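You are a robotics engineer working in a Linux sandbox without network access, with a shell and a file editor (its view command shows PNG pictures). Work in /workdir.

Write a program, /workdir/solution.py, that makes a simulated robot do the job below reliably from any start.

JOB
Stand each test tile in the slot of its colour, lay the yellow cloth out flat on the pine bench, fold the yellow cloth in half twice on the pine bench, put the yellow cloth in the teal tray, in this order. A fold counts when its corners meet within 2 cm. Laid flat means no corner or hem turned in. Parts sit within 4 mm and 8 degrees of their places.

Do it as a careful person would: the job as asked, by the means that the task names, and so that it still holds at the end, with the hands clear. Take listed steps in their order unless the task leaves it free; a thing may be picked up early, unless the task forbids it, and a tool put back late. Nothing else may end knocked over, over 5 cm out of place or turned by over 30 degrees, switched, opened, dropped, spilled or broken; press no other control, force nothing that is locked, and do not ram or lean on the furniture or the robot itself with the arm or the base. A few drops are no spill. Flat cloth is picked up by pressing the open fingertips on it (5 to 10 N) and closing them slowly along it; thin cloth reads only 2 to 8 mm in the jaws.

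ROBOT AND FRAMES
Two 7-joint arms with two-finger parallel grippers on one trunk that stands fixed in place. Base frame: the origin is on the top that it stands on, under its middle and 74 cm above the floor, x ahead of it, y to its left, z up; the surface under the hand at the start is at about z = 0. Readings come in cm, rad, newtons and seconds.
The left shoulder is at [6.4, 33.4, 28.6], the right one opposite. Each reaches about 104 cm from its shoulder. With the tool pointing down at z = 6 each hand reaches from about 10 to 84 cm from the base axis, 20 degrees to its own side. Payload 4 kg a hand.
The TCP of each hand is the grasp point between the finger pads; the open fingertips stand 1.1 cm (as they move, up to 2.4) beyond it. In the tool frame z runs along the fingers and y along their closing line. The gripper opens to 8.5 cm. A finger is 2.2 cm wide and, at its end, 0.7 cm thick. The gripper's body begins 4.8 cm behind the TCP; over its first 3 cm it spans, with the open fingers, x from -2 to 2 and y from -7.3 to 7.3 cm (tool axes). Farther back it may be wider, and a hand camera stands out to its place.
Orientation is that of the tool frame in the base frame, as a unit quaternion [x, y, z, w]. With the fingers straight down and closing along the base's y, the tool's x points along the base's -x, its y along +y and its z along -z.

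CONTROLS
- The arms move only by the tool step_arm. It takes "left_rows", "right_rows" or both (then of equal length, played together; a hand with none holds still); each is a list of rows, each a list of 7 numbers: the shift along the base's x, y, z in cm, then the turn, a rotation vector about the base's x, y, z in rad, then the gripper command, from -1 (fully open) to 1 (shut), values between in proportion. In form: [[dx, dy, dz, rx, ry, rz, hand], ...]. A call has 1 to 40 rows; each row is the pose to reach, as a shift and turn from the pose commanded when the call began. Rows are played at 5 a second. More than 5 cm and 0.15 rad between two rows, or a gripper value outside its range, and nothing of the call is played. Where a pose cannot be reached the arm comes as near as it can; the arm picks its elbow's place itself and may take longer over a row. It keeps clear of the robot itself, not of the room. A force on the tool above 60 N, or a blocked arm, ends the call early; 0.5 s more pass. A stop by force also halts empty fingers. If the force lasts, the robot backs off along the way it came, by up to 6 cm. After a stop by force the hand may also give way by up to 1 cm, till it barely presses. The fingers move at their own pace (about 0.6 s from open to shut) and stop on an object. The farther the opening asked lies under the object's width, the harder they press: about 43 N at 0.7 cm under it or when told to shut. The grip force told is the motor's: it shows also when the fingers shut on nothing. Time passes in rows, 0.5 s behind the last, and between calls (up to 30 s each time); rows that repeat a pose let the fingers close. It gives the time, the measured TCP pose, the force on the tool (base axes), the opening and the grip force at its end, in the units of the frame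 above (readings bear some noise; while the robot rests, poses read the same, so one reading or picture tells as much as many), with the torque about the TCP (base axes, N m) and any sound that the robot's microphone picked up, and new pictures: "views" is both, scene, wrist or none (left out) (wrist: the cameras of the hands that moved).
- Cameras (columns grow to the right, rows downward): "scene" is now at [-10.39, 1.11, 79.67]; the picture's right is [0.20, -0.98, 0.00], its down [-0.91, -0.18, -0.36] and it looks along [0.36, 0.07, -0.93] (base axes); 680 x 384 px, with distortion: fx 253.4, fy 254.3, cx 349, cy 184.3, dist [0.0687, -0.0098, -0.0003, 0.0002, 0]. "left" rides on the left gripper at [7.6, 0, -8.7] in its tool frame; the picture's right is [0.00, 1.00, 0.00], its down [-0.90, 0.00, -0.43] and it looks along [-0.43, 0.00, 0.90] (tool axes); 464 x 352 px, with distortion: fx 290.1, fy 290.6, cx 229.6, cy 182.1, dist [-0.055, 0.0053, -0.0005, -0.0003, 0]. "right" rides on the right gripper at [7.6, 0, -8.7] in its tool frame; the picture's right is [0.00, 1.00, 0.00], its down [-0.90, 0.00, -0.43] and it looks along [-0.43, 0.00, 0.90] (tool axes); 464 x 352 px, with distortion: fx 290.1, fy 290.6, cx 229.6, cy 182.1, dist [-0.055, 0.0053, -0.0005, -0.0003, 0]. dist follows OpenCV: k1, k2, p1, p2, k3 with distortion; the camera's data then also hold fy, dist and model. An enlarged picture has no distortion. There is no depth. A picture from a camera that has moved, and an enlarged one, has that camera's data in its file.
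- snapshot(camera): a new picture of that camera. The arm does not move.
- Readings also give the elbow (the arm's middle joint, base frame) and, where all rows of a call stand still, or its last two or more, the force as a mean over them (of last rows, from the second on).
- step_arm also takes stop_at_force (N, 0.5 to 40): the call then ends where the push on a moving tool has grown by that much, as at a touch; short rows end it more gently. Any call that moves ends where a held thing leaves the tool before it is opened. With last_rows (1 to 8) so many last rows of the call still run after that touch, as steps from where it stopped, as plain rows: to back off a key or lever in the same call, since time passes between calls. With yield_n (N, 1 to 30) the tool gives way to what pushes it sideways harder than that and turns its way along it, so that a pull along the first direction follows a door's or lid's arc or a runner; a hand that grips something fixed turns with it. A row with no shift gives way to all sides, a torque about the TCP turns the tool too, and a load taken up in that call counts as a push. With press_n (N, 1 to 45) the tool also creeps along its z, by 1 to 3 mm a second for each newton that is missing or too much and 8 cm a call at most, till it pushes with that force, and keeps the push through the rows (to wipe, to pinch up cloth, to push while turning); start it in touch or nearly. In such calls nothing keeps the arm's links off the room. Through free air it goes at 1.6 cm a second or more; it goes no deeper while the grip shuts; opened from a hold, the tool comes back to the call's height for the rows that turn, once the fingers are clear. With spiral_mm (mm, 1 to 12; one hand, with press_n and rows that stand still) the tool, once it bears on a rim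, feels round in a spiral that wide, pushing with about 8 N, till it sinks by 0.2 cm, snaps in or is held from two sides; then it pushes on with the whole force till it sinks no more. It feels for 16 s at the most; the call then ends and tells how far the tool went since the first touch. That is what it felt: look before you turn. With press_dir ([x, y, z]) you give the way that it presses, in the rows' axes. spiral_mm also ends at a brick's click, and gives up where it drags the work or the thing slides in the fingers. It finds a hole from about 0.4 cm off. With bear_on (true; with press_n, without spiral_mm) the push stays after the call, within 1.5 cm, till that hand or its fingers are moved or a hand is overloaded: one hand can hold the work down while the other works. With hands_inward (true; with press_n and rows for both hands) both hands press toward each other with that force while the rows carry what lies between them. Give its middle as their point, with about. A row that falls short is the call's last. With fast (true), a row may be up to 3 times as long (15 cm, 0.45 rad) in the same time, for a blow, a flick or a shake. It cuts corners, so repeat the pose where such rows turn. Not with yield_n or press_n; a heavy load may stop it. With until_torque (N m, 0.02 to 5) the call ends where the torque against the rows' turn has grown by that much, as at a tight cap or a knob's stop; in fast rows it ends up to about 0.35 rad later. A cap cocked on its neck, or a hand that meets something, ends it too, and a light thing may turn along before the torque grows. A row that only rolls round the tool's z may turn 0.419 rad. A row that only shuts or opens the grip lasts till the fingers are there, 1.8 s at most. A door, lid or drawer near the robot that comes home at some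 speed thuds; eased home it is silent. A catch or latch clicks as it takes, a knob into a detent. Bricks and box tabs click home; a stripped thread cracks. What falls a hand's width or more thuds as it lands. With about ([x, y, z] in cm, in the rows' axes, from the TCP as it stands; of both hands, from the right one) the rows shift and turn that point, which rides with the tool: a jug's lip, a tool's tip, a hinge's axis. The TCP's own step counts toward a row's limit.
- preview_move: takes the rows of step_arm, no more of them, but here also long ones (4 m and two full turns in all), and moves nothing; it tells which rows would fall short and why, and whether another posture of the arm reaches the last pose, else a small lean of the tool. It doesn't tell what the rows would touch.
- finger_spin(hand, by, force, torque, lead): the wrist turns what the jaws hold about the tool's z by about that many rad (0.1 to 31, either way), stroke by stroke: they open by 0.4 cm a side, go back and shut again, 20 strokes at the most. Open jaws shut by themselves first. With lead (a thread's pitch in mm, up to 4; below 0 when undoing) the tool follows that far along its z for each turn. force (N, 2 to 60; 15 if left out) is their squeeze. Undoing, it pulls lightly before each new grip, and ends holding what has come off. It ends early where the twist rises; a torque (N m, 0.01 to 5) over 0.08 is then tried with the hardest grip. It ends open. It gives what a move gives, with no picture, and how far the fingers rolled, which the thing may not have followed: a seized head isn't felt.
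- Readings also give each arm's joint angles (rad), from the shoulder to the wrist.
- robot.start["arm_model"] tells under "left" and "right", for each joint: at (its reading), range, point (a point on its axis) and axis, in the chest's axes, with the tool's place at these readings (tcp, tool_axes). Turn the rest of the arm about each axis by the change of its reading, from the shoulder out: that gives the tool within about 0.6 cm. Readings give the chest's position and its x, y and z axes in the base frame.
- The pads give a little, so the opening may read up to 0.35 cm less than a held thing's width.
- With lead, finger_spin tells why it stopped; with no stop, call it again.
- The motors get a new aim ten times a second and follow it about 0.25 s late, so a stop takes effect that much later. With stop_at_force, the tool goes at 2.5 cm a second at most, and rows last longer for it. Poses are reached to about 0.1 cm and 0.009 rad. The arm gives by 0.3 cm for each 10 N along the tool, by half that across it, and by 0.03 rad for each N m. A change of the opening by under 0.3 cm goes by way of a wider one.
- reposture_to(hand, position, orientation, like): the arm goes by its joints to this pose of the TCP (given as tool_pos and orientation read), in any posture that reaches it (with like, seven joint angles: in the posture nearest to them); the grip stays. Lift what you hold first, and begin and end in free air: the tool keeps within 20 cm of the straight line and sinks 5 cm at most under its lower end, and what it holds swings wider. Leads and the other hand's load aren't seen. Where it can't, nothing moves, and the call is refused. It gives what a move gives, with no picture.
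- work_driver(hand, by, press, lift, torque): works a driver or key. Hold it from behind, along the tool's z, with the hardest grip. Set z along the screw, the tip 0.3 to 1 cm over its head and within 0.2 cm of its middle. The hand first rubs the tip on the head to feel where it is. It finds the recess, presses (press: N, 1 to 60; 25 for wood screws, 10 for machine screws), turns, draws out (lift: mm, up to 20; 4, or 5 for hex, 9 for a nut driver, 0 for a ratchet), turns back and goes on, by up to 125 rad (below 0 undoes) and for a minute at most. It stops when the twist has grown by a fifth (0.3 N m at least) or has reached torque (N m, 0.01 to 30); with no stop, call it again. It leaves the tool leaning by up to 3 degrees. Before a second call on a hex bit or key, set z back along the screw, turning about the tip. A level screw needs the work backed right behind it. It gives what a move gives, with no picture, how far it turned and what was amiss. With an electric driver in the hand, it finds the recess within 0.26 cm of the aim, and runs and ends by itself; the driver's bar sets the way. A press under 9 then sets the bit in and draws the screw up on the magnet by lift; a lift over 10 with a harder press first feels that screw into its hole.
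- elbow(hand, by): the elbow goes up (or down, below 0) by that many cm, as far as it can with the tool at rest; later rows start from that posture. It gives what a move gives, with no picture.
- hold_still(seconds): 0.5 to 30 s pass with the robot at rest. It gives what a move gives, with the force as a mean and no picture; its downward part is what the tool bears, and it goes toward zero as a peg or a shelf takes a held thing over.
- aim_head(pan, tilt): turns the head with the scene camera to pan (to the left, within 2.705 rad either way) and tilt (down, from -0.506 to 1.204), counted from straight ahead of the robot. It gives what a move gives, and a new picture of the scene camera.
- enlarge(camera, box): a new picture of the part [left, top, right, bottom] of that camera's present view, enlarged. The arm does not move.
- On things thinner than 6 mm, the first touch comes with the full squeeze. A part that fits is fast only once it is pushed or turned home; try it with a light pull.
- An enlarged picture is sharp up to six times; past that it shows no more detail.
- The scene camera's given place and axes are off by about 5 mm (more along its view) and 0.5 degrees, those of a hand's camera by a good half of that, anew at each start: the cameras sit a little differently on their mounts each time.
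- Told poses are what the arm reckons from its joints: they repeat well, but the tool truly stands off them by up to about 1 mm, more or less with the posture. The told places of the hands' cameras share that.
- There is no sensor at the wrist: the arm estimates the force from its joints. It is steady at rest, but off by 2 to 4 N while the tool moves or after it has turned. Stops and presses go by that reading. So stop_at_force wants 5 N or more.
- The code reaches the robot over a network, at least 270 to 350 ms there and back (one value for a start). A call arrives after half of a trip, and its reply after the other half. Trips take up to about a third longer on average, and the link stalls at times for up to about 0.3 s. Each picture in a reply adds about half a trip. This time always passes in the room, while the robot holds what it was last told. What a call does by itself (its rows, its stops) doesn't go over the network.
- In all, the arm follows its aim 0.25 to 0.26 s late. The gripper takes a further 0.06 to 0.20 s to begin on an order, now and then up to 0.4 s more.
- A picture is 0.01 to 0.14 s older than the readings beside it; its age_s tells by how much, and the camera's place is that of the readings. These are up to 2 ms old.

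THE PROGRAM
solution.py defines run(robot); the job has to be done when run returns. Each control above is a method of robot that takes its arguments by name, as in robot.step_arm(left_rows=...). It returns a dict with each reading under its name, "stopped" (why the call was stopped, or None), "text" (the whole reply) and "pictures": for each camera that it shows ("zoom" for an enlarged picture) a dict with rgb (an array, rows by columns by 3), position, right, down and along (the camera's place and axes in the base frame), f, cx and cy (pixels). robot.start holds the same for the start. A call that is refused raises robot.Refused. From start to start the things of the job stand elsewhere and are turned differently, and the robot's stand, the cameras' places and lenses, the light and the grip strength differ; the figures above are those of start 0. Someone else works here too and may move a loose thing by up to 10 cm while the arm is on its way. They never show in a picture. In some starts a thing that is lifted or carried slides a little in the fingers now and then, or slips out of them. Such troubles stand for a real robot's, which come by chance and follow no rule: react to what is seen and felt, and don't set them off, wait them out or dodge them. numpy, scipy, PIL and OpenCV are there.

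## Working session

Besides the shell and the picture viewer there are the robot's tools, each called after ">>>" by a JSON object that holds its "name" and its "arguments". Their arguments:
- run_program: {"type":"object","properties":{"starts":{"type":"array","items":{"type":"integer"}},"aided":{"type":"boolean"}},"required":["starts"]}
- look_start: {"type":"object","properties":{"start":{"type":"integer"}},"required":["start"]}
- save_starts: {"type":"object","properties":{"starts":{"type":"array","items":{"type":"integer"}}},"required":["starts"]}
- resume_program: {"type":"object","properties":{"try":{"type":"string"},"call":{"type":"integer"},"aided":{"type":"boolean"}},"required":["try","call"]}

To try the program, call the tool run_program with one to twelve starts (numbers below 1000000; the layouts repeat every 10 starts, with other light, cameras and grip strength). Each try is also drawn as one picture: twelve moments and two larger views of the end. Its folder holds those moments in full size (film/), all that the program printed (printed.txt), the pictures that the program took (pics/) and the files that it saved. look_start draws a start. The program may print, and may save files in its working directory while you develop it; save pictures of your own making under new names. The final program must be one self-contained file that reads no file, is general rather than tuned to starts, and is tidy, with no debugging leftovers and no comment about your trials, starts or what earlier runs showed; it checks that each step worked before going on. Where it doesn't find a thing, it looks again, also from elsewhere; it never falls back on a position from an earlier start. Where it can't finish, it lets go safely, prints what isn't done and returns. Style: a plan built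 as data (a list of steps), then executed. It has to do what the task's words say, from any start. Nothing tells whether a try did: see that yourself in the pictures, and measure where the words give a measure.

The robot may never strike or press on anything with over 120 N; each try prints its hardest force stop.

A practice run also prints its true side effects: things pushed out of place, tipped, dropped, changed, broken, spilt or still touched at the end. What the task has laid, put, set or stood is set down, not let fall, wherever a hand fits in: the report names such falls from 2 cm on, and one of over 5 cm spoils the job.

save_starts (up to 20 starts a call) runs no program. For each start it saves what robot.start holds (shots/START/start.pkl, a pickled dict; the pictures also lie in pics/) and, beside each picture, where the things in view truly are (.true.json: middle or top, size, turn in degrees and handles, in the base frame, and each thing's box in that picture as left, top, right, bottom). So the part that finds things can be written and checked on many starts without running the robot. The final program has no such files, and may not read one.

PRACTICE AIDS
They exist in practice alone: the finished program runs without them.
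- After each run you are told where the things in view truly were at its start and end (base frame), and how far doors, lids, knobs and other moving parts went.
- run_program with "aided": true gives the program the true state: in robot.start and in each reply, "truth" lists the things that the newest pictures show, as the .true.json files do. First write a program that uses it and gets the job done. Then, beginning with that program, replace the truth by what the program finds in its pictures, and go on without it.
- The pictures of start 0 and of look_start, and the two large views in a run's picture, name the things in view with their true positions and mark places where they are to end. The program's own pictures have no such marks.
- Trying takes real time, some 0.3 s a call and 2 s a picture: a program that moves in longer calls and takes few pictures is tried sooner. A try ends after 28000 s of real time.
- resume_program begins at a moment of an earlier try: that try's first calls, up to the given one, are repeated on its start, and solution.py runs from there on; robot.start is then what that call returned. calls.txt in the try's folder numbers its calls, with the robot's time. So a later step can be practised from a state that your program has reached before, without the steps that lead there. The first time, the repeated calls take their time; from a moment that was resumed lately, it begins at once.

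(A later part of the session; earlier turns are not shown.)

```bash
cd /workdir; cat src/10_motion.py src/20_vision.py
```

```text
"""Stand the test tiles in their slots, then spread, fold and stow the yellow cloth.

Lengths are in cm and angles in rad, in the base frame. A pose is the vector
[x, y, z, yaw, lean x, lean y, opening]: the place of the shut fingertips, the turn of the hand
about the vertical (0 with its camera toward -x), the way the wrist leans from above the
fingertips, and the opening of the fingers.
"""
import itertools

import cv2
import numpy as np
from scipy.ndimage import gaussian_filter1d, map_coordinates
from scipy.optimize import least_squares
from scipy.spatial.distance import cdist
from scipy.spatial.transform import Rotation

PI = np.pi
HANDS = ('left', 'right')
OTHER = {'left': 'right', 'right': 'left'}
OUTWARD = {'left': np.array([0, 1.0]), 'right': np.array([0, -1.0])}
SHOULDER = {'left': np.array([6.4, 33.4, 28.6]), 'right': np.array([6.4, -33.4, 28.6])}
UPPER_ARM, FOREARM, WRIST_TO_TIP, TCP_TO_TIP, OPEN = 42.1, 31.4, 33.4, 2.4, 8.5
DOWN = Rotation.from_quat([0, 1, 0, 0])
TRAVEL_Z, GIVE_PER_NEWTON = 17.0, 0.03
# Balls that fill a hand: x, y, z from the fingertips in the tool's axes, and the radius.
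HAND_BALLS = np.array([[0, 0, -2, 2], [0, 5, -8, 2.5], [0, -5, -8, 2.5], [7.6, 0, -11, 3],
                       [0, 0, -12, 4], [0, 0, -19, 5], [0, 0, -26, 5.2], [0, 0, -33, 5.5]])


class Trouble(Exception):
    """A step cannot be finished."""


class Askew(Trouble):
    """The cloth has lost its shape and has to be spread again."""


# ---------------------------------------------------------------- geometry

def length(v):
    return float(np.linalg.norm(v))


def unit(v):
    return np.asarray(v, float) / (length(v) + 1e-12)


def heading(v):
    return float(np.arctan2(v[1], v[0]))


def toward(angle):
    return np.array([np.cos(angle), np.sin(angle)])


def across(v):
    return np.array([-v[1], v[0]])


def wrap(angle, period=2 * PI):
    return (angle + period / 2) % period - period / 2


def pose(xy, z, yaw=PI, lean=(0, 0), gap=0.0):
    return np.array([xy[0], xy[1], z, yaw, lean[0], lean[1], gap], float)


def altered(p, xy=None, z=None, yaw=None, lean=None, gap=None):
    p = p.copy()
    for where, value in ((slice(0, 2), xy), (2, z), (3, yaw), (slice(4, 6), lean), (6, gap)):
        if value is not None:
            p[where] = value
    return p


def rotation(p):
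    return Rotation.from_rotvec([-p[5], p[4], 0]) * Rotation.from_rotvec([0, 0, p[3]]) * DOWN


def tcp(p):
    return p[:3] - rotation(p).apply([0, 0, TCP_TO_TIP])


def tip_shortfall(gap):
    """How far open fingertips end short of shut ones."""
    return float(np.interp(gap, [0, 2, 3.5, 5, 6.5, 8.5], [0, 0, 0.1, 0.3, 0.6, 1.3]))


def easy_yaw(hand, xy):
    """The yaw at which the last joint is in the middle of its range."""
    return heading(np.asarray(xy)[:2] - SHOULDER[hand][:2]) + PI


def reach_strain(hand, p):
    """Zero where the wrist is well in reach and the elbow does not swing out behind the robot."""
    wrist = p[:3] - rotation(p).apply([0, 0, WRIST_TO_TIP]) - SHOULDER[hand]
    d = length(wrist)
    bend = np.arccos(np.clip((UPPER_ARM ** 2 + d * d - FOREARM ** 2) / (2 * UPPER_ARM * d), -1, 1))
    return max(0, 27 - d) + max(0, d - 70) + 30 * max(0, np.arcsin(wrist[2] / d) + bend - 1.8)


def strain(hand, p):
    return reach_strain(hand, p) + 30 * max(0, abs(p[3] - easy_yaw(hand, p)) - 2.7)


def eased(hand, p, axis=None, most=0.7):
    """The pose with the least extra lean along the axis that brings it into easy reach."""
    if axis is None:
        axis = unit(p[:2] - SHOULDER[hand][:2])
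    leans = sorted(np.arange(-most, most + 0.01, 0.05), key=abs)
    best = p
    for lean in leans:
        if reach_strain(hand, best) == 0:
            break
        best = min(best, altered(p, lean=p[4:6] + axis * lean), key=lambda q: reach_strain(hand, q))
    return best


def upright_posture(hand, p):
    """Rough joint angles for a pose, with the elbow above the line from shoulder to wrist."""
    wrist, mirror = p[:3] - rotation(p).apply([0, 0, WRIST_TO_TIP]) - SHOULDER[hand], -OUTWARD[hand][1]
    return [mirror * heading(wrist), 0.3, 0, 1.6, 0, 1.3, mirror * (p[3] - easy_yaw(hand, p))]


def arm_points(hand, p):
    """Points along the upper arm and forearm, with the elbow up, and along the hand."""
    shoulder, along = SHOULDER[hand], rotation(p).apply([0, 0, 1])
    wrist = p[:3] - WRIST_TO_TIP * along
    d, line = length(wrist - shoulder), unit(wrist - shoulder)
    on = np.clip((UPPER_ARM ** 2 + d * d - FOREARM ** 2) / (2 * d), 0, UPPER_ARM)
    elbow = shoulder + on * line + np.sqrt(UPPER_ARM ** 2 - on ** 2) * unit([0, 0, 1] - line * line[2])
    return (np.vstack([np.linspace(shoulder, elbow, 10), np.linspace(elbow, wrist, 10)]),
            np.linspace(wrist, p[:3] - 10 * along, 8))


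def crowding(left, right):
    """Zero where the two hands, and the arms behind them, keep well clear of each other."""
    balls = [p[:3] + rotation(p).apply(HAND_BALLS[:, :3]) for p in (left, right)]
    hands = (cdist(*balls) - HAND_BALLS[:, 3, None] - HAND_BALLS[None, :, 3]).min()
    (arm, hand), (other_arm, other_hand) = arm_points('left', left), arm_points('right', right)
    arms = min(cdist(arm, np.vstack([other_arm, other_hand])).min(), cdist(hand, other_arm).min())
    return 2 * max(0, 0.8 - hands) + max(0, 17.5 - arms)


def look_pose(xy, height, yaw=PI, tilt=0.3):
    """The pose whose camera, at this height, has the spot in the part clear of the fingers."""
    p = pose((0, 0), 0, yaw, toward(yaw) * tilt, OPEN)
    camera, ray = rotation(p).apply([[7.6, 0, -8.7 - TCP_TO_TIP], [-0.26, 0, 0.97]])
    p[:3] = np.array([xy[0], xy[1], 0]) + ray / ray[2] * height - camera
    return p


# ---------------------------------------------------------------- motion

class Rig:
    """The robot, moved by poses."""

    def __init__(self, robot):
        self.robot, self.state, self.aim = robot, dict(robot.start), {}
        self.camera_error = np.zeros(6)
        for hand, sign in (('left', -1), ('right', 1)):
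            yaw = easy_yaw(hand, self.state[hand + '_tool_pos'])
            yaw += sign * self.state[hand + '_joint angles'][6]
            self.aim[hand] = pose((0, 0), 0, yaw, gap=self.gap(hand) if self.gap(hand) > 1 else 0)
            self.aim[hand] = self.measured(hand)

    def gap(self, hand):
        return self.state[hand + '_finger_gap']

    def measured(self, hand):
        turn = Rotation.from_quat(self.state[hand + '_orientation'])
        up, aim = turn.apply([0, 0, -1]), self.aim[hand]
        lean = unit(up[:2]) * np.arccos(np.clip(up[2], -1, 1))
        yaw = (Rotation.from_rotvec([lean[1], -lean[0], 0]) * turn * DOWN.inv()).as_rotvec()[2]
        tip = np.array(self.state[hand + '_tool_pos']) - TCP_TO_TIP * up
        return pose(tip, tip[2], aim[3] + wrap(yaw - aim[3]), lean, aim[6])

    def call(self, control, **arguments):
        reply = getattr(self.robot, control)(**arguments)
        self.state.update({'pictures': {}, **reply})
        return reply

    def rows(self, hand, track):
        back, origin = rotation(self.aim[hand]).inv(), tcp(self.aim[hand])
        return [np.r_[tcp(p) - origin, (rotation(p) * back).as_rotvec(),
                      np.clip(1 - 2 * p[6] / OPEN, -1, 1)].tolist() for p in track]

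    def play(self, tracks, **options):
        """Play one call of poses for each hand; tell whether it ran to its end."""
        rows = {hand + '_rows': self.rows(hand, track) for hand, track in tracks.items()}
        reply = self.call('step_arm', **rows, **options)
        complete = not reply['stopped']
        for hand, track in tracks.items():
            self.aim[hand] = track[-1]
            self.aim[hand] = self.measured(hand)
            miss = self.aim[hand] - track[-1]
            if 'press_n' in options:
                self.aim[hand][2] -= GIVE_PER_NEWTON * options['press_n']
            elif length(miss[:3]) > 1 or length(miss[3:6]) > 0.1:
                complete = False
        return complete

    def press(self, tracks, force, **options):
        """Play the poses while the fingertips bear down, allowing for what the hands read in free air."""
        idle = max(self.state[hand + '_wrist_force'][2] for hand in tracks)
        return self.play(tracks, press_n=force + float(np.clip(idle, -2, 7)), **options)

    def tracks(self, ways, step, turn=0.135):
        ways = {hand: [self.aim[hand], *np.atleast_2d(way)] for hand, way in ways.items()}
        tracks = {hand: [] for hand in ways}
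        for i in range(max(map(len, ways.values())) - 1):
            legs = {hand: (way[min(i, len(way) - 1)], way[min(i + 1, len(way) - 1)])
                    for hand, way in ways.items()}
            count = int(np.ceil(max(max(length(b[:3] - a[:3]) / step, length(b[3:6] - a[3:6]) / turn, 1)
                                    for a, b in legs.values())))
            for hand, (a, b) in legs.items():
                tracks[hand] += [a + (b - a) * (j + 1) / count for j in range(count)]
        return tracks

    def move(self, ways, step=4.4, hold=0, views='none', despite_loss=False, **options):
        """Take the hands together through their poses; tell whether they arrived."""
        tracks = {hand: track + track[-1:] * hold for hand, track in self.tracks(ways, step).items()}
        count = total = len(next(iter(tracks.values())))
        while count > 40 or any(length(p[3:6] - self.aim[hand][3:6]) > 2.9
                                for hand, track in tracks.items() for p in track[:count]):
            count -= 1
        complete = self.play({hand: track[:count] for hand, track in tracks.items()},
                             views=views if count == total else 'none', **options)
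        if despite_loss and 'left the tool' in (self.state['stopped'] or ''):
            count = min(total - 1, 1 + min(range(count), key=lambda i: sum(
                length(track[i][:3] - self.aim[hand][:3]) for hand, track in tracks.items())))
        elif count == total or not complete:
            return complete
        return self.move({hand: track[count:] for hand, track in tracks.items()}, 4.5, 0, views, despite_loss, **options)

    def reaches(self, ways):
        """Whether the arms could follow these poses without falling short or meeting."""
        rows = {hand + '_rows': self.rows(hand, track[:40]) for hand, track in self.tracks(ways, 25, 0.9).items()}
        try:
            return 'short' not in self.call('preview_move', **rows)['text']
        except self.robot.Refused:
            return False

    def travel(self, goals, **options):
        """Go up, over the things on the bench and down to the goals."""
        ways, parting = {}, 4.0 * (crowding(*(altered(self.aim[hand], z=TRAVEL_Z) for hand in HANDS)) > 0)
        for hand, goal in goals.items():
            now = self.aim[hand]
            if length(goal[:2] - now[:2]) < 4 and abs(goal[3] - now[3]) < 0.5:
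                ways[hand] = [now, now, goal]
            else:
                ways[hand] = [altered(now, xy=now[:2] + parting * OUTWARD[hand], z=max(now[2], TRAVEL_Z)),
                              eased(hand, altered(goal, z=TRAVEL_Z)) if goal[2] < TRAVEL_Z else goal, goal]
        return self.move(ways, **options)

    def unwind(self, hand, p):
        """Go to a pose in free air by the joints, if the upper arm leans back or has swung aside."""
        joints, like = self.state[hand + '_joint angles'], upright_posture(hand, p)
        if joints[1] < 0.15 or abs(joints[0] - like[0]) > 0.6:
            try:
                self.call('reposture_to', hand=hand, position=tcp(p).tolist(),
                          orientation=rotation(p).as_quat().tolist(), like=like)
            except self.robot.Refused:
                return
            self.aim[hand] = altered(p, gap=self.aim[hand][6])
            self.aim[hand] = self.measured(hand)

    def part(self):
        """Take the hands away from each other, one after the other."""
        for hand in HANDS:
            now = self.aim[hand]
            away = altered(now, xy=now[:2] + 8 * OUTWARD[hand], z=max(now[2], TRAVEL_Z - 4))
            self.move({hand: eased(hand, away)})

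    def picture(self, camera):
        """The picture that came with the last call, or else a new one."""
        if camera not in (self.state.get('pictures') or {}):
            self.call('snapshot', camera=camera)
        picture = dict(self.state['pictures'][camera])
        picture['position'] = np.array(picture['position'], float)
        if camera in HANDS:
            picture['gap'] = self.gap(camera)
        return corrected(picture, self.camera_error) if camera == 'right' else picture

    def look(self, spot, height, yaws=None, also=None):
        """A picture of the spot from the right hand, while the left hand goes to also."""
        now = self.aim['right'][3]
        views = [look_pose(spot, height, yaw, tilt) for yaw in yaws or np.arange(2, 7) * PI / 4
                 for tilt in np.arange(0.3, -0.35, -0.1)]
        view = min(views, key=lambda p: strain('right', p) + 0.3 * abs(p[3] - now)
                   - 3 * p[4:6] @ toward(p[3]))
        goals = {'right': eased('right', view)}
        if also is not None:
            goals['left'] = also
        if any(length(goal - self.aim[hand]) > 0.4 for hand, goal in goals.items()):
            if not self.travel(goals, hold=2, views='wrist'):
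                self.part()
                self.travel(goals, hold=2, views='wrist')
        return self.picture('right')


# ---------------------------------------------------------------- vision

def axes_of(picture):
    return np.array([picture['right'], picture['down'], picture['along']], float)


def distortion(picture, x, y):
    k1, k2, p1, p2, k3 = picture.get('dist', [0] * 5)
    r2 = x * x + y * y
    radial = r2 * (k1 + r2 * (k2 + r2 * k3))
    return (x * radial + 2 * p1 * x * y + p2 * (r2 + 2 * x * x),
            y * radial + p1 * (r2 + 2 * y * y) + 2 * p2 * x * y)


def project(picture, points):
    local = (np.asarray(points, float) - picture['position']) @ axes_of(picture).T
    x, y = (np.clip(local[..., i] / np.maximum(local[..., 2], 0.1), -2, 2) for i in (0, 1))
    dx, dy = distortion(picture, x, y)
    return np.stack([picture['cx'] + picture['f'] * (x + dx),
                     picture['cy'] + picture.get('fy', picture['f']) * (y + dy)], -1)


def on_plane(picture, pixels, z):
    """Where the rays through these pixels meet the height z."""
    pixels = np.asarray(pixels, float)
    x = u = (pixels[..., 0] - picture['cx']) / picture['f']
    y = v = (pixels[..., 1] - picture['cy']) / picture.get('fy', picture['f'])
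    for _ in range(6):
        dx, dy = distortion(picture, x, y)
        x, y = u - dx, v - dy
    rays = np.stack([x, y, np.ones_like(x)], -1) @ axes_of(picture)
    origin = np.asarray(picture['position'], float)
    return origin[:2] + rays[..., :2] * ((z - origin[2]) / np.minimum(rays[..., 2:], -0.05))


def corrected(picture, error):
    """The picture with its camera shifted and turned by error, given in the camera's own axes."""
    axes = axes_of(picture)
    right, down, along = Rotation.from_rotvec(error[3:]).as_matrix() @ axes
    return dict(picture, position=picture['position'] + error[:3] @ axes, right=right, down=down, along=along)


def tints(picture):
    """Per pixel: redness, yellowness and lightness as logarithms, relative to the bench's wood."""
    level = np.log(cv2.GaussianBlur(picture['rgb'].astype(np.float32), (0, 0), 0.7) + 4)
    tint = np.dstack([level[..., 0] - level[..., 1], level[..., 1] - level[..., 2], level[..., 1]])
    woody = (tint[..., 0] > 0.22) & (tint[..., 0] < 0.7) & (np.abs(tint[..., 1] - 1.45 * tint[..., 0]) < 0.3)
    return tint - (np.median(tint[woody], 0) if woody.mean() > 0.03 else np.float32([0.35, 0.5, 4.5]))


def is_yellow(red, yellow, light):
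    """Full yellow, or the inner part of a patch that a sheen makes paler."""
    strength = np.where((yellow > -0.03) & (red > -0.36), yellow - 1.45 * red, 0)
    return ((strength > 0.33) & (yellow > 0.08)) | (cv2.erode(strength, disc(2)) > 0.2)


COLOURS = {
    'yellow': is_yellow,
    'teal': lambda red, yellow, light: (red < -0.5) & (yellow > -0.57) & (yellow < -0.28),
    'blue': lambda red, yellow, light: (red < -0.38) & (yellow < -0.55),
    'green': lambda red, yellow, light: (red < -0.48) & (yellow > -0.25),
    'red': lambda red, yellow, light: (red > 0.15) & (yellow - red < -0.55),
    'cream': lambda red, yellow, light: (red < -0.19) & (red > -0.42) & (yellow > -0.47) & (yellow < -0.05)
    & (light > 0.3) & (light > cv2.dilate(cv2.blur(light, (3, 3)), disc(5)) - 0.2),
}


def coloured(picture, colour):
    if 'tints' not in picture:
        picture['tints'] = tints(picture)
    return COLOURS[colour](*np.moveaxis(picture['tints'], 2, 0))


def unobstructed(picture):
    """The part of a hand's picture that neither its frame nor the fingers cut."""
    rows, columns = np.indices(picture['rgb'].shape[:2])
    clear = (rows > 1) & (rows < rows.max() - 1) & (columns > 1) & (columns < columns.max() - 1)
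    if 'gap' in picture:
        clear &= (rows < picture['cy'] + 30) | (np.abs(columns - picture['cx']) < 11.5 * picture['gap'] - 10)
    return clear


def disc(radius):
    return cv2.getStructuringElement(cv2.MORPH_ELLIPSE, (2 * radius + 1, 2 * radius + 1))


def evenly_spaced(loop):
    """A closed chain of cells, smoothed and with its points one cell apart."""
    loop = gaussian_filter1d(loop.astype(float), 1.2, axis=0, mode='wrap')
    loop = np.vstack([loop, loop[:1]])
    run = np.r_[0, np.cumsum(np.linalg.norm(np.diff(loop, axis=0), axis=1))]
    return np.stack([np.interp(np.arange(0, run[-1] + 0.01), run, loop[:, i]) for i in (0, 1)], -1)


class Patch:
    """The largest patch of one colour, seen from above on a level plane."""
    CELL, HALF = 0.2, 45

    def __init__(self, picture, colour, centre, z):
        self.picture, self.colour, self.z, self.origin = picture, colour, z, np.asarray(centre, float) - self.HALF
        steps = np.arange(0, 2 * self.HALF, self.CELL)
        x, y = np.meshgrid(self.origin[0] + steps, self.origin[1] + steps)
        pixels = project(picture, np.dstack([x, y, np.full_like(x, z)])).astype(np.float32)
        self.seen, self.raw = (cv2.remap(mask.astype(np.float32), pixels, None, cv2.INTER_LINEAR) > 0.5
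                               for mask in (unobstructed(picture), coloured(picture, colour)))
        mask = cv2.morphologyEx(np.uint8(self.raw & self.seen), cv2.MORPH_CLOSE, disc(2))
        contours = cv2.findContours(mask, cv2.RETR_EXTERNAL, cv2.CHAIN_APPROX_NONE)[0]
        self.mask, self.area = np.zeros_like(mask), 0.0
        if contours:
            contour = max(contours, key=cv2.contourArea)
            cv2.drawContours(self.mask, [contour], 0, 1, -1)
            self.area = self.mask.sum() * self.CELL ** 2
            self.outline = self.origin + evenly_spaced(contour[::-1, 0]) * self.CELL  # anticlockwise
            self.middle = self.origin + np.argwhere(self.mask).mean(0)[::-1] * self.CELL
            self.whole = bool(self.seen[cv2.dilate(self.mask, disc(2)) > 0].all())
            self.depths = cv2.distanceTransform(self.mask, cv2.DIST_L2, 5) * self.CELL

    def cells(self, points):
        index = np.round((np.asarray(points) - self.origin) / self.CELL).astype(int)
        index = np.clip(index, 0, len(self.mask) - 1)
        return index[..., 1], index[..., 0]

    def depth(self, points):
        """How far inside the patch the points lie."""
        return self.depths[self.cells(points)]

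    def unevenness(self, points):
        """How much the lightness varies among the points; ridges and flaps show in it."""
        pixels = project(self.picture, np.c_[points, np.full(len(points), self.z)])
        return float(map_coordinates(self.picture['tints'][..., 2], pixels.T[::-1], order=1, mode='nearest').std())

    def deepest(self):
        return self.origin + np.array(np.unravel_index(self.depths.argmax(), self.depths.shape))[::-1] * self.CELL

    def rectangle(self):
        """Middle, the axis nearest to x, and the sizes along and across it."""
        middle, sizes, degrees = cv2.minAreaRect(self.outline.astype(np.float32))
        angle = wrap(np.radians(degrees), PI / 2)
        swapped = abs(wrap(np.radians(degrees) - angle, PI)) > 0.1
        return np.array(middle), toward(angle), np.array(sizes[::-1] if swapped else sizes)

    def unmoved(self, picture, slack):
        """Whether a new picture shows the patch's outline within slack of where it was."""
        new, rim = Patch(picture, self.colour, self.origin + self.HALF, self.z), disc(int(slack / self.CELL))
        near = cv2.dilate(self.mask, disc(int(8 / self.CELL))) > 0
        gone = (cv2.erode(self.mask & self.raw, rim) > 0) & new.seen & (cv2.dilate(np.uint8(new.raw), disc(2)) == 0)
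        come = (cv2.dilate(self.mask, rim) == 0) & near & (new.mask > 0)
        return (gone.sum() + come.sum()) * self.CELL ** 2 < 5


def blobs(picture, colour, least):
    """The pixels of each patch of a colour that has at least so many, largest first."""
    mask = cv2.morphologyEx(np.uint8(coloured(picture, colour)), cv2.MORPH_OPEN, disc(1))
    count, labels, stats, _ = cv2.connectedComponentsWithStats(mask)
    order = sorted(range(1, count), key=lambda i: -stats[i, cv2.CC_STAT_AREA])
    return [np.argwhere(labels == i)[:, ::-1] for i in order if stats[i, cv2.CC_STAT_AREA] >= least]


def glimpse(picture, colour, z):
    """Roughly where the largest patch of a colour within the arms' reach lies, or None."""
    spots = [on_plane(picture, pixels.mean(0), z) for pixels in blobs(picture, colour, 25)]
    return next((spot for spot in spots if 8 < spot[0] < 65 and abs(spot[1]) < 110), None)
```

```bash
cd /workdir; cat src/30_shape.py src/40_parts.py src/50_job.py src/55_tiles.py
```

```text
# ---------------------------------------------------------------- the cloth's outline

SIDE = 27.6


def stretch(cloth, index, start, end):
    """The outline from start to end, in cm along it from its point of this index."""
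    steps = np.arange(start / cloth.CELL, end / cloth.CELL, np.sign(end - start)).astype(int)
    return cloth.outline[(index + steps) % len(cloth.outline)]


def line_through(points):
    """Middle, direction and roughness of a run of points."""
    middle = points.mean(0)
    way = np.linalg.svd(points - middle, full_matrices=False)[2][0]
    return middle, way * np.sign(way @ (points[-1] - points[0])), float(np.std((points - middle) @ across(way)))


class Landmark:
    """A point of the outline, the lines that leave it, and how like a true corner it looks."""

    def __init__(self, cloth, index):
        self.index, self.at = index % len(cloth.outline), cloth.outline[index % len(cloth.outline)]
        a, self.forward, rough_a = line_through(stretch(cloth, index, 0.8, 5))
        b, self.backward, rough_b = line_through(stretch(cloth, index, -0.8, -5))
        angle = (heading(self.backward) - heading(self.forward)) % (2 * PI)
        if 0.8 < angle < 2.2:
            meeting = a + self.forward * np.linalg.solve(np.c_[self.forward, -self.backward], b - a)[0]
            self.at = meeting if length(meeting - self.at) < 0.9 else self.at
        inside = [self.at + u * self.forward + v * self.backward
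                  for u, v in itertools.product(np.arange(0.7, 5, 0.5), repeat=2) if u + v < 6.5]
        square = np.exp(-((angle - PI / 2) / 0.33) ** 2 - (max(rough_a, rough_b) / 0.25) ** 2)
        smooth = np.exp(-(cloth.unevenness(inside) / 0.07) ** 2)
        self.trueness = max(square * (0.55 + 0.45 * smooth), np.interp(angle, [1.1, 2.0], [0.4, 0]))


def corners_of(cloth):
    outline, reach = cloth.outline, int(2 / cloth.CELL)
    ahead, behind = np.roll(outline, -reach, 0) - outline, outline - np.roll(outline, reach, 0)
    turn = wrap(np.arctan2(ahead[:, 1], ahead[:, 0]) - np.arctan2(behind[:, 1], behind[:, 0]))
    sharpest = np.max([np.roll(turn, shift) for shift in range(-reach, reach + 1)], 0)
    return [Landmark(cloth, index) for index in np.flatnonzero((turn == sharpest) & (turn > 0.5))]


def flank_end(cloth, corner, sign):
    """Where the outline stops running straight on from a corner."""
    flank = stretch(cloth, corner.index, 0, sign * SIDE)
    count = 10
    while count < len(flank) and np.abs((flank[:count] - flank[0]) @ across(unit(flank[count] - flank[0]))).max() < 0.7:
        count += 2
    return Landmark(cloth, corner.index + sign * (count - 10))


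def straightness(cloth, start, end):
    """Near one where the outline runs straight from start to end, else near zero."""
    run = (end.index - start.index) % len(cloth.outline) * cloth.CELL
    inward = (stretch(cloth, start.index, 0, run) - start.at) @ across(unit(end.at - start.at))
    return np.exp(-(inward.min() / 2) ** 2 - (inward.max() / 3) ** 2)


def pairs_of(cloth, doubtful):
    """Pairs of places to hold, best first, as (merit, straightness, one, other); a whole hem is best."""
    corners = corners_of(cloth)
    pairs = list(itertools.combinations(corners, 2))
    pairs += [(corner, flank_end(cloth, corner, sign)) for corner in corners for sign in (1, -1)]
    rated = []
    for a, b in pairs:
        span, trueness = length(b.at - a.at), np.sort([a.trueness, b.trueness])
        if span > 14:
            straight = max(straightness(cloth, a, b), straightness(cloth, b, a))
            hem = straight * np.interp(span, [14, 22, 26, SIDE + 0.8, SIDE + 2], [0.3, 0.55, 1, 1, 0])
            merit = trueness @ [0.6, 1] + hem * (0.3 + trueness[1]) + 0.5 * min(span, 24) / 24
            merit -= 0.25 * sum(length(end.at - spot) < 6 for spot in doubtful for end in (a, b))
            rated.append((merit, straight, a, b))
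    return sorted(rated, key=lambda pair: -pair[0])


class Quadrangle:
    """The outline as four straight edges: where they meet, and how far the cloth falls short of that."""

    def __init__(self, cloth):
        outline, angle = cloth.outline, heading(cloth.rectangle()[1])
        ends = np.array([(outline @ toward(angle + PI / 4 + k * PI / 2)).argmax() for k in range(4)])
        runs = np.maximum((np.roll(ends, -1) - ends) % len(outline), 10) * cloth.CELL
        edges = [line_through(stretch(cloth, end, 0.12 * run, 0.88 * run)) for end, run in zip(ends, runs)]
        self.tips = outline[ends]
        self.corners = np.array([a + u * np.linalg.lstsq(np.c_[u, -v], b - a, rcond=None)[0][0]
                                 for (a, u, _), (b, v, _) in zip(edges[-1:] + edges[:-1], edges)])
        self.sides = np.linalg.norm(self.tips - np.roll(self.tips, 1, 0), axis=1)
        self.diagonals = np.linalg.norm(self.tips[:2] - self.tips[2:], axis=1)
        self.shortfalls = cdist(self.corners, outline)
        self.bluntness = self.shortfalls.min(1).max()
        self.waviness = max(edge[2] for edge in edges)

    def halfway(self, way):
        """The middle of the edge that faces this way."""
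        middles = (self.corners + np.roll(self.corners, 1, 0)) / 2
        return middles[(middles @ way).argmax()]


def tucked_corner(cloth):
    """The middle of the edge at which the bluntest corner is turned in, and the way outward from it."""
    shape = Quadrangle(cloth)
    k = shape.shortfalls.min(1).argmax()
    middle, way, _ = line_through(stretch(cloth, shape.shortfalls[k].argmin(), -1.2, 1.2))
    return middle + way * ((shape.corners[k] - middle) @ way), -across(way)


def lies_flat(cloth, slack=0.0):
    shape = Quadrangle(cloth)
    return (cloth.area > 0.95 * SIDE ** 2 and shape.bluntness < 0.95 + slack and shape.waviness < 0.33
            and shape.sides.min() > 25.6 - slack and shape.diagonals.mean() > 37.2 - slack)


# ---------------------------------------------------------------- the rest and the tiles

TILE_COLOURS = ('green', 'red', 'cream', 'blue')
TILE_WIDTH, TILE_THICKNESS = 6.0, 1.6
BOARD_Z, SLOT_FLOOR_Z, REST_Z = 0.9, 2.1, 3.7
NEAREST_X, BENCH_EDGE_X = 18.0, 57.5
MARKS_APART, SLOT_PITCH, REST_SIZE = 8.25, 4.6, np.array([19.6, 9.6])


def marks_in(picture):
    """The patches that have the size of a slot's colour mark, as (colour, pixel, place)."""
    marks, clear = [], unobstructed(picture)
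    for colour in TILE_COLOURS:
        for pixels in blobs(picture, colour, 12):
            points = on_plane(picture, pixels, REST_Z).astype(np.float32)
            narrow, wide = sorted(cv2.minAreaRect(points)[1])
            blur = 2.5 * length(picture['position'] - np.r_[points[0], REST_Z]) / picture['f']
            if 1.0 - blur < narrow < 1.6 and 2.05 - blur < wide < 2.7 and clear[pixels[:, 1], pixels[:, 0]].all():
                marks.append((colour, project(picture, np.r_[points.mean(0), REST_Z]), points.mean(0)))
    return marks


class Rest:
    """The slotted rest: its middle, the heading of its row of slots and their colours in order."""

    def __init__(self, middle, angle, order):
        self.middle, self.angle, self.order = np.asarray(middle, float), angle, order

    def slot(self, colour):
        return self.middle + toward(self.angle) * SLOT_PITCH * (self.order.index(colour) - 1.5)

    def mark(self, colour, side):
        return self.slot(colour) + across(toward(self.angle)) * side * MARKS_APART / 2

    def footprint(self, margin):
        axis = toward(self.angle)
        signs = np.array(list(itertools.product((1, -1), repeat=2)))
        return self.middle + (signs * (REST_SIZE / 2 + margin)) @ np.array([axis, across(axis)])

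    def covers(self, spot, margin):
        axis = toward(self.angle)
        return (np.abs([(spot - self.middle) @ axis, (spot - self.middle) @ across(axis)]) < REST_SIZE / 2 + margin).all()

    def matches(self, marks, within):
        return [(colour, side, pixel, place) for colour, pixel, place in marks for side in (1, -1)
                if length(place - self.mark(colour, side)) < within]

    def fitted(self, matches):
        def errors(v):
            rest = Rest(v[:2], v[2], self.order)
            return np.concatenate([rest.mark(colour, side) - place for colour, side, _, place in matches])

        v = least_squares(errors, np.r_[self.middle, self.angle], loss='soft_l1', f_scale=0.05).x
        return Rest(v[:2], v[2], self.order)


def rests_through(picture, marks, order):
    """The rests that pairs of marks allow: of one slot or, on the camera's side, of two slots."""
    for (colour, _, a), (other, _, b) in itertools.permutations(marks, 2):
        if colour == other and abs(length(b - a) - MARKS_APART) < 0.7:
            angle = heading(across(b - a))
            for colours in [order] if order else itertools.permutations(TILE_COLOURS):
                yield Rest((a + b) / 2 - toward(angle) * SLOT_PITCH * (colours.index(colour) - 1.5), angle, colours)
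        elif order and abs(length(b - a) - SLOT_PITCH * (order.index(other) - order.index(colour))) < 0.7 and colour != other:
            row = unit(b - a)
            side = across(row) * np.sign(across(row) @ (picture['position'][:2] - a))
            yield Rest(a - side * MARKS_APART / 2 - row * SLOT_PITCH * (order.index(colour) - 1.5), heading(row), order)


def rest_in(picture, known=None):
    """The rest that most marks in the picture agree on, with those marks; None if too few do."""
    marks, order = marks_in(picture), known and known.order
    rests = [known] * (known is not None) + list(rests_through(picture, marks, order))
    rest, matches = max(((rest, rest.matches(marks, 0.8)) for rest in rests), key=lambda found: len(found[1]), default=(None, []))
    enough = len(matches) >= 3 if known else len({match[0] for match in matches}) == 4
    return (rest.fitted(matches), matches) if enough else None


def camera_error(views, rest):
    """How the camera sits off its told place, from views (picture, matched marks) of one rest."""
    def errors(v):
        found = Rest(v[6:8], v[8], rest.order)
        misses = [project(corrected(picture, v[:6]), [np.r_[found.mark(colour, side), REST_Z] for colour, side, _, _ in matches])
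                  - [match[2] for match in matches] for picture, matches in views]
        return np.r_[np.concatenate(misses).ravel() / 0.6, v[:3] / 0.25, v[3:6] / 0.004]

    fit = least_squares(errors, np.r_[np.zeros(6), rest.middle, rest.angle], loss='soft_l1', x_scale='jac')
    return fit.x[:6] if np.median(np.abs(fit.fun[:-6])) < 1.5 and length(fit.x[:3]) < 1.2 else None


class Tile:
    """A tile as a box: the middle and heading of its top face, that face's height and its depth."""

    def __init__(self, middle, angle, top):
        self.middle, self.angle, self.top = np.asarray(middle, float), angle, top
        self.standing = top > TILE_WIDTH - 0.5
        self.depth, self.height = (TILE_THICKNESS, TILE_WIDTH) if self.standing else (TILE_WIDTH, TILE_THICKNESS)

    def points(self, shares, z):
        axis = toward(self.angle)
        xy = self.middle + (np.asarray(shares) * [TILE_WIDTH / 2, self.depth / 2]) @ np.array([axis, across(axis)])
        return np.c_[xy, np.full(len(xy), z)]

    def silhouette(self, picture):
        square = [(1, 1), (1, -1), (-1, -1), (-1, 1)]
        box = np.vstack([self.points(square, z) for z in (self.top, self.top - self.height)])
        pixels = project(picture, box)
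        return pixels[cv2.convexHull(pixels.astype(np.float32), returnPoints=False)[:, 0]]


def fit_tile(picture, pixels, top, ground, marks, sides_show):
    """The box whose top face lies within a patch that lies within its silhouette, and the misfit."""
    mask = np.zeros(picture['rgb'].shape[:2], np.uint8)
    mask[pixels[:, 1], pixels[:, 0]] = 1
    edge = max(cv2.findContours(mask, cv2.RETR_EXTERNAL, cv2.CHAIN_APPROX_NONE)[0], key=len)[:, 0]
    cv2.drawContours(mask, [edge], 0, 1, -1)
    outside = cv2.distanceTransform(np.uint8((mask == 0) & unobstructed(picture)), cv2.DIST_L2, 5)
    for mark in marks:
        clear = np.linalg.norm(on_plane(picture, edge, REST_Z) - mark, axis=1) > 1.6
        edge = edge[clear] if clear.sum() > 20 else edge
    edge = edge[np.linspace(0, len(edge) - 1, 60).astype(int)].astype(float)
    run = np.linspace(-1, 1, 9)
    rim = np.array([(a, b) for a in run for b in run if max(abs(a), abs(b)) == 1])

    def errors(v):
        tile = Tile(v[:2], v[2], top)
        face, hull = project(picture, tile.points(rim, top)), tile.silhouette(picture)
        sides = np.roll(hull, -1, 0) - hull
        normals = np.c_[sides[:, 1], -sides[:, 0]] / (np.linalg.norm(sides, axis=1)[:, None] + 1e-9)
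        beyond = ((edge[:, None] - hull) * normals).sum(2).max(1) + 1
        foot = project(picture, tile.points(rim[::3], max(top - tile.height, ground)))
        bare = [map_coordinates(outside, points.T[::-1], order=1, mode='nearest') for points in (face, foot)]
        return np.r_[bare[0], 0.5 * sides_show * bare[1], np.maximum(beyond, 0)]

    points = on_plane(picture, pixels, top)
    guesses = [np.r_[spot, angle] for angle in np.arange(12) * PI / 12
               for spot in (points.mean(0), on_plane(picture, pixels.mean(0), top * 0.7))]
    guesses.sort(key=lambda v: np.abs(errors(v)).sum())
    fits = [least_squares(errors, v, loss='soft_l1', x_scale=[1, 1, 0.3], max_nfev=25) for v in guesses[:3]]
    fit = min(fits, key=lambda fit: fit.cost)
    scale = length(picture['position'] - np.r_[fit.x[:2], top]) / picture['f']
    return Tile(fit.x[:2], fit.x[2], top), float(np.sqrt(np.mean(fit.fun ** 2)) * scale)


def tile_in(picture, colour, rest, near, within):
    """The tile of this colour that fits the picture best within a distance of a spot, or None."""
    marks, found = [rest.mark(colour, side) for side in (1, -1)], []
    for pixels in blobs(picture, colour, 60)[:8]:
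        points = on_plane(picture, pixels, REST_Z + 1).astype(np.float32)
        spot = points.mean(0)
        if 4.5 < max(cv2.minAreaRect(points)[1]) < 17 and length(spot - near) < within and NEAREST_X < spot[0] < BENCH_EDGE_X + 2:
            if rest.covers(spot, 0):
                tops = [SLOT_FLOOR_Z + TILE_WIDTH, REST_Z + TILE_WIDTH, REST_Z + TILE_THICKNESS]
            else:
                tops = [BOARD_Z + TILE_WIDTH, TILE_WIDTH, BOARD_Z + TILE_THICKNESS, TILE_THICKNESS]
            for rank, top in enumerate(tops):
                tile, misfit = fit_tile(picture, pixels, top, REST_Z * rest.covers(spot, 0), marks, colour != 'cream')
                found.append((misfit + (0.1 if rest.covers(spot, 0) else 0.025) * min(rank, 1), tile))
                if misfit < 0.05:
                    break
    misfit, tile = min(found, key=lambda fit: fit[0], default=(np.inf, None))
    return tile if misfit < 0.25 else None


# ---------------------------------------------------------------- the bench

WORK_X, SURVEY_HEIGHT, HOVER_Z = 41.0, 54, 8.0
TRAY_HALF, TRAY_RIM_Z, LANE, FINGER_ROOM = 9.5, 2.5, 40, 4.0
THINGS = {'cloth': ('yellow', 0.2, 60), 'tray': ('teal', TRAY_RIM_Z, 120)}


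class Job:
    """The robot and what it has learnt about the bench."""

    def __init__(self, robot):
        self.rig = Rig(robot)
        scene = self.rig.picture('scene')
        self.last_seen = {thing: glimpse(scene, colour, z) for thing, (colour, z, _) in THINGS.items()}
        self.tile_hints = [spot for colour in ('red', 'green') if (spot := glimpse(scene, colour, REST_Z)) is not None]
        self.rest = self.tiles_at = self.place = self.tray_home = None

    def aside(self, hand, y):
        """A pose in which the hand leaves the bench round y to the other one."""
        side = OUTWARD[hand][1]
        p = pose([WORK_X + 2, side * max(side * y + 32, 12)], 22, self.rig.aim[hand][3], gap=4)
        easy = easy_yaw(hand, p)
        return eased(hand, altered(p, yaw=np.clip(p[3], easy - 1.6, easy + 1.6)))

    def find(self, thing, yaws=None):
        """Look at a thing from above, and along the bench if it is not where it was last seen."""
        colour, z, least = THINGS[thing]
        spots = [self.last_seen[thing]] * (self.last_seen[thing] is not None)
        spots += [np.array([WORK_X - 5, y]) for y in (-25, 5, -55)]
        for spot in spots:
            for height in (SURVEY_HEIGHT, SURVEY_HEIGHT, SURVEY_HEIGHT + 6):
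                spot = np.array([np.clip(spot[0], 34, 46), spot[1]])
                picture = self.rig.look(spot, height, yaws, self.aside('left', spot[1]))
                patch = Patch(picture, colour, spot, z)
                if patch.area < least:
                    break
                spot = self.last_seen[thing] = patch.middle
                if patch.whole:
                    return patch
        raise Trouble(f'the {thing} is not to be seen')

    def hover(self, grips, patch, slack):
        """Bring the hands over their grips; tell whether the thing still lies as it was seen."""
        goals = {hand: altered(grip, z=HOVER_Z + patch.z) for hand, grip in grips.items()}
        for hand in set(HANDS) - set(grips):
            goals[hand] = self.aside(hand, grips[OTHER[hand]][1])
        self.rig.unwind('right', eased('right', altered(goals['right'], z=TRAVEL_Z + 5)))
        return (self.rig.travel(goals, hold=1, views='wrist')
                and all(patch.unmoved(self.rig.picture(hand), slack) for hand in grips))

    def overhang(self, p):
        """How far the low parts of a hand reach over the things to the left of the free lane."""
        if self.place is None:
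            return 0.0
        balls, radii = p[:3] + rotation(p).apply(HAND_BALLS[:, :3]), HAND_BALLS[:, 3]
        return (balls[:, 1] + radii - self.place[1] - LANE / 2)[balls[:, 2] - radii < 12].max(initial=0)

    def let_go(self, hands, gap=4.0):
        aims = {hand: altered(self.rig.aim[hand], gap=max(gap, self.rig.aim[hand][6])) for hand in hands}
        self.rig.move({hand: [p, p, p, altered(p, z=max(p[2], HOVER_Z + 2))] for hand, p in aims.items()},
                      despite_loss=True)


def slide_tray(job, tray, goal):
    """Take the tray by its rim and slide it until its middle is at the goal."""
    rig = job.rig
    for _ in range(4):
        middle, axis, _ = tray.rectangle()
        if length(goal - middle) < 1:
            return
        grip = pose(middle - across(axis) * (TRAY_HALF - 0.2), 1.0, heading(axis) + PI, gap=3.4)
        if job.hover({'right': grip}, tray, 2.0) and rig.move({'right': grip}, step=2.5):
            rig.move({'right': altered(grip, gap=0)}, hold=2)
            if rig.gap('right') > 0.1:
                end = altered(grip, xy=grip[:2] + goal - middle, gap=0)
                arrived = rig.move({'right': end}, step=2.2)
                job.last_seen['tray'] = middle + rig.aim['right'][:2] - grip[:2]
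                if arrived and rig.gap('right') > 0.1:
                    return job.let_go(['right'], 2.5)
        job.let_go(['right'], 2.5)
        tray = job.find('tray')
    raise Trouble('the tray does not slide')


def make_room(job):
    """Slide the tray to the right until the cloth has room beside it."""
    tray = job.find('tray', [PI])
    home = tray.rectangle()[0]
    others = Patch(tray.picture, 'blue', tray.origin + tray.HALF, 1.0)
    taken = cv2.morphologyEx(np.uint8(others.raw & others.seen), cv2.MORPH_OPEN, disc(4))
    taken[cv2.dilate(tray.mask, disc(12)) > 0] = 0
    taken = others.origin + np.argwhere(taken)[:, ::-1] * others.CELL
    taken = taken[np.abs(taken[:, 0] - WORK_X) < SIDE / 2]
    if job.rest is not None:
        taken = np.vstack([taken, job.rest.footprint(2.5)])
    high = taken[taken[:, 1] > home[1], 1].min(initial=home[1] + LANE - TRAY_HALF)
    low = taken[taken[:, 1] < home[1], 1].max(initial=-np.inf)
    parked = min(home[1], max(high - LANE - TRAY_HALF, low + TRAY_HALF + 1.5))
    job.place, job.tray_home = np.array([WORK_X, (high + parked + TRAY_HALF) / 2]), home
    slide_tray(job, tray, np.array([home[0], parked]))


def return_tray(job):
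    """Slide the tray back to its place, in line with the folded cloth and a finger's room beyond it."""
    packet = job.find('cloth')
    goal = np.array([packet.outline[:, 0].max() + FINGER_ROOM + 1 + TRAY_HALF, packet.middle[1]])
    slide_tray(job, job.find('tray'), np.clip(goal, job.tray_home - [1, 2.5], job.tray_home + [3.3, 2.5]))


# ---------------------------------------------------------------- placing the tiles

TILE_GRIP_DEPTH, TILE_GAP = 2.6, 3.4
TILE_HANG = TILE_WIDTH - TILE_GRIP_DEPTH


def find_rest(job):
    """Find the rest and, from views of it from three sides, how the right camera sits."""
    rig = job.rig
    for y in [hint[1] + 6 for hint in job.tile_hints[:1]] + [-70, -40, -90, -10]:
        views, spot = [], np.array([WORK_X, y])
        for yaw, height in ((0, 42), (PI, 36), (PI / 2, 29)):
            picture = rig.look(spot, height, [yaw], job.aside('left', spot[1] + 50))
            found = rest_in(picture, job.rest)
            if found:
                job.rest, spot = found[0], found[0].middle
                views.append((picture, found[1]))
        error = camera_error(views, job.rest) if len(views) > 1 else None
        if error is not None:
            rig.camera_error = error
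            job.rest = (rest_in(corrected(views[-1][0], error), job.rest) or [job.rest])[0]
            return
    raise Trouble('the rest with its slots is not to be seen')


def rest_unmoved(job, picture, least):
    return len(job.rest.matches(marks_in(picture), 0.35)) >= least


def tile_yaw(angle):
    """The yaw that closes the fingers across a tile of this heading."""
    return PI / 2 + wrap(angle - PI / 2, PI)


def survey_tile(job, colour):
    """Look at the rest and round it until the tile is seen."""
    for height, turn in ((38, 0), (50, 0), (44, PI / 2), (44, -PI / 2)):
        spot = job.rest.middle + (job.tiles_at - job.rest.middle) / 2 if job.tiles_at is not None else job.rest.middle
        picture = job.rig.look(spot, height + 6 * (job.tiles_at is None), [tile_yaw(job.rest.angle + PI / 2) + turn])
        found = rest_in(picture, job.rest)
        if not found:
            continue
        if len(found[1]) >= 6 or not rest_unmoved(job, picture, 3):
            job.rest = found[0]
        tile = tile_in(picture, colour, job.rest, job.rest.middle, 27)
        if tile:
            return tile
    raise Trouble(f'the {colour} tile is not to be seen')


def is_seated(rest, colour, tile):
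    return (abs(tile.top - SLOT_FLOOR_Z - TILE_WIDTH) < 0.1 and length(tile.middle - rest.slot(colour)) < 0.5
            and abs(wrap(tile.angle - rest.angle - PI / 2, PI)) < 0.14)


def holds_tile(rig):
    return abs(rig.gap('right') - TILE_THICKNESS) < 0.45


def pick_tile(job, colour, tile):
    """Look again from just above a standing tile and grip its top; give the grip, or None."""
    rig = job.rig
    above = pose(tile.middle, tile.top + 5, tile_yaw(tile.angle), gap=OPEN)
    if not rig.move({'right': above}, hold=2, views='wrist'):
        return None
    near = tile_in(rig.picture('right'), colour, job.rest, tile.middle, 6)
    if not near or not near.standing or length(near.middle - tile.middle) > 1.5:
        return None
    grip = pose(near.middle, near.top - TILE_GRIP_DEPTH, tile_yaw(near.angle), gap=TILE_GAP)
    rig.move({'right': [altered(grip, z=near.top + z) for z in (4.5, 4, 3, 2, 1)]})
    if rig.move({'right': grip}, step=0.9):
        rig.move({'right': altered(grip, gap=0)}, hold=1)
        if holds_tile(rig):
            return altered(grip, gap=0)
    job.let_go(['right'], TILE_GAP)
    return None


def lower_tile(rig, floor):
    """Lower the held tile until it bears; tell whether it came down to the floor."""
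    rig.move({'right': altered(rig.aim['right'], z=floor + TILE_HANG - 0.2)}, step=0.5, stop_at_force=8)
    return rig.measured('right')[2] < floor + TILE_HANG + 0.5


def seat_tile(job, colour, grip):
    """Carry the held tile over the others and lower it into its slot, or else put it back."""
    rig, rest = job.rig, job.rest
    over = SLOT_FLOOR_Z + TILE_WIDTH + 0.6 + TILE_HANG
    above = pose(rest.slot(colour), REST_Z + 0.7 + TILE_HANG, tile_yaw(rest.angle + PI / 2))
    rig.move({'right': [altered(grip, z=over), altered(grip, z=over + 0.1), altered(above, z=over + 0.1),
                        altered(above, z=over)]}, step=2.2, hold=1, views='wrist')
    if holds_tile(rig):
        if rest_unmoved(job, rig.picture('right'), 2):
            rig.move({'right': above}, step=1.5)
            if lower_tile(rig, SLOT_FLOOR_Z):
                return job.let_go(['right'], 2.6)
        rig.move({'right': [altered(rig.aim['right'], z=over), altered(grip, z=over), altered(grip, z=grip[2] + 1.2)]}, step=2.2)
        lower_tile(rig, grip[2] - TILE_HANG)
    job.let_go(['right'], TILE_GAP)


def place_tile(job, colour):
    for _ in range(6):
        tile = survey_tile(job, colour)
        if is_seated(job.rest, colour, tile):
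            return
        if not tile.standing:
            raise Trouble(f'the {colour} tile lies flat')
        if job.tiles_at is None:
            job.tiles_at = tile.middle
        grip = pick_tile(job, colour, tile)
        if grip is not None:
            seat_tile(job, colour, grip)
    raise Trouble(f'the {colour} tile does not go into its slot')
```

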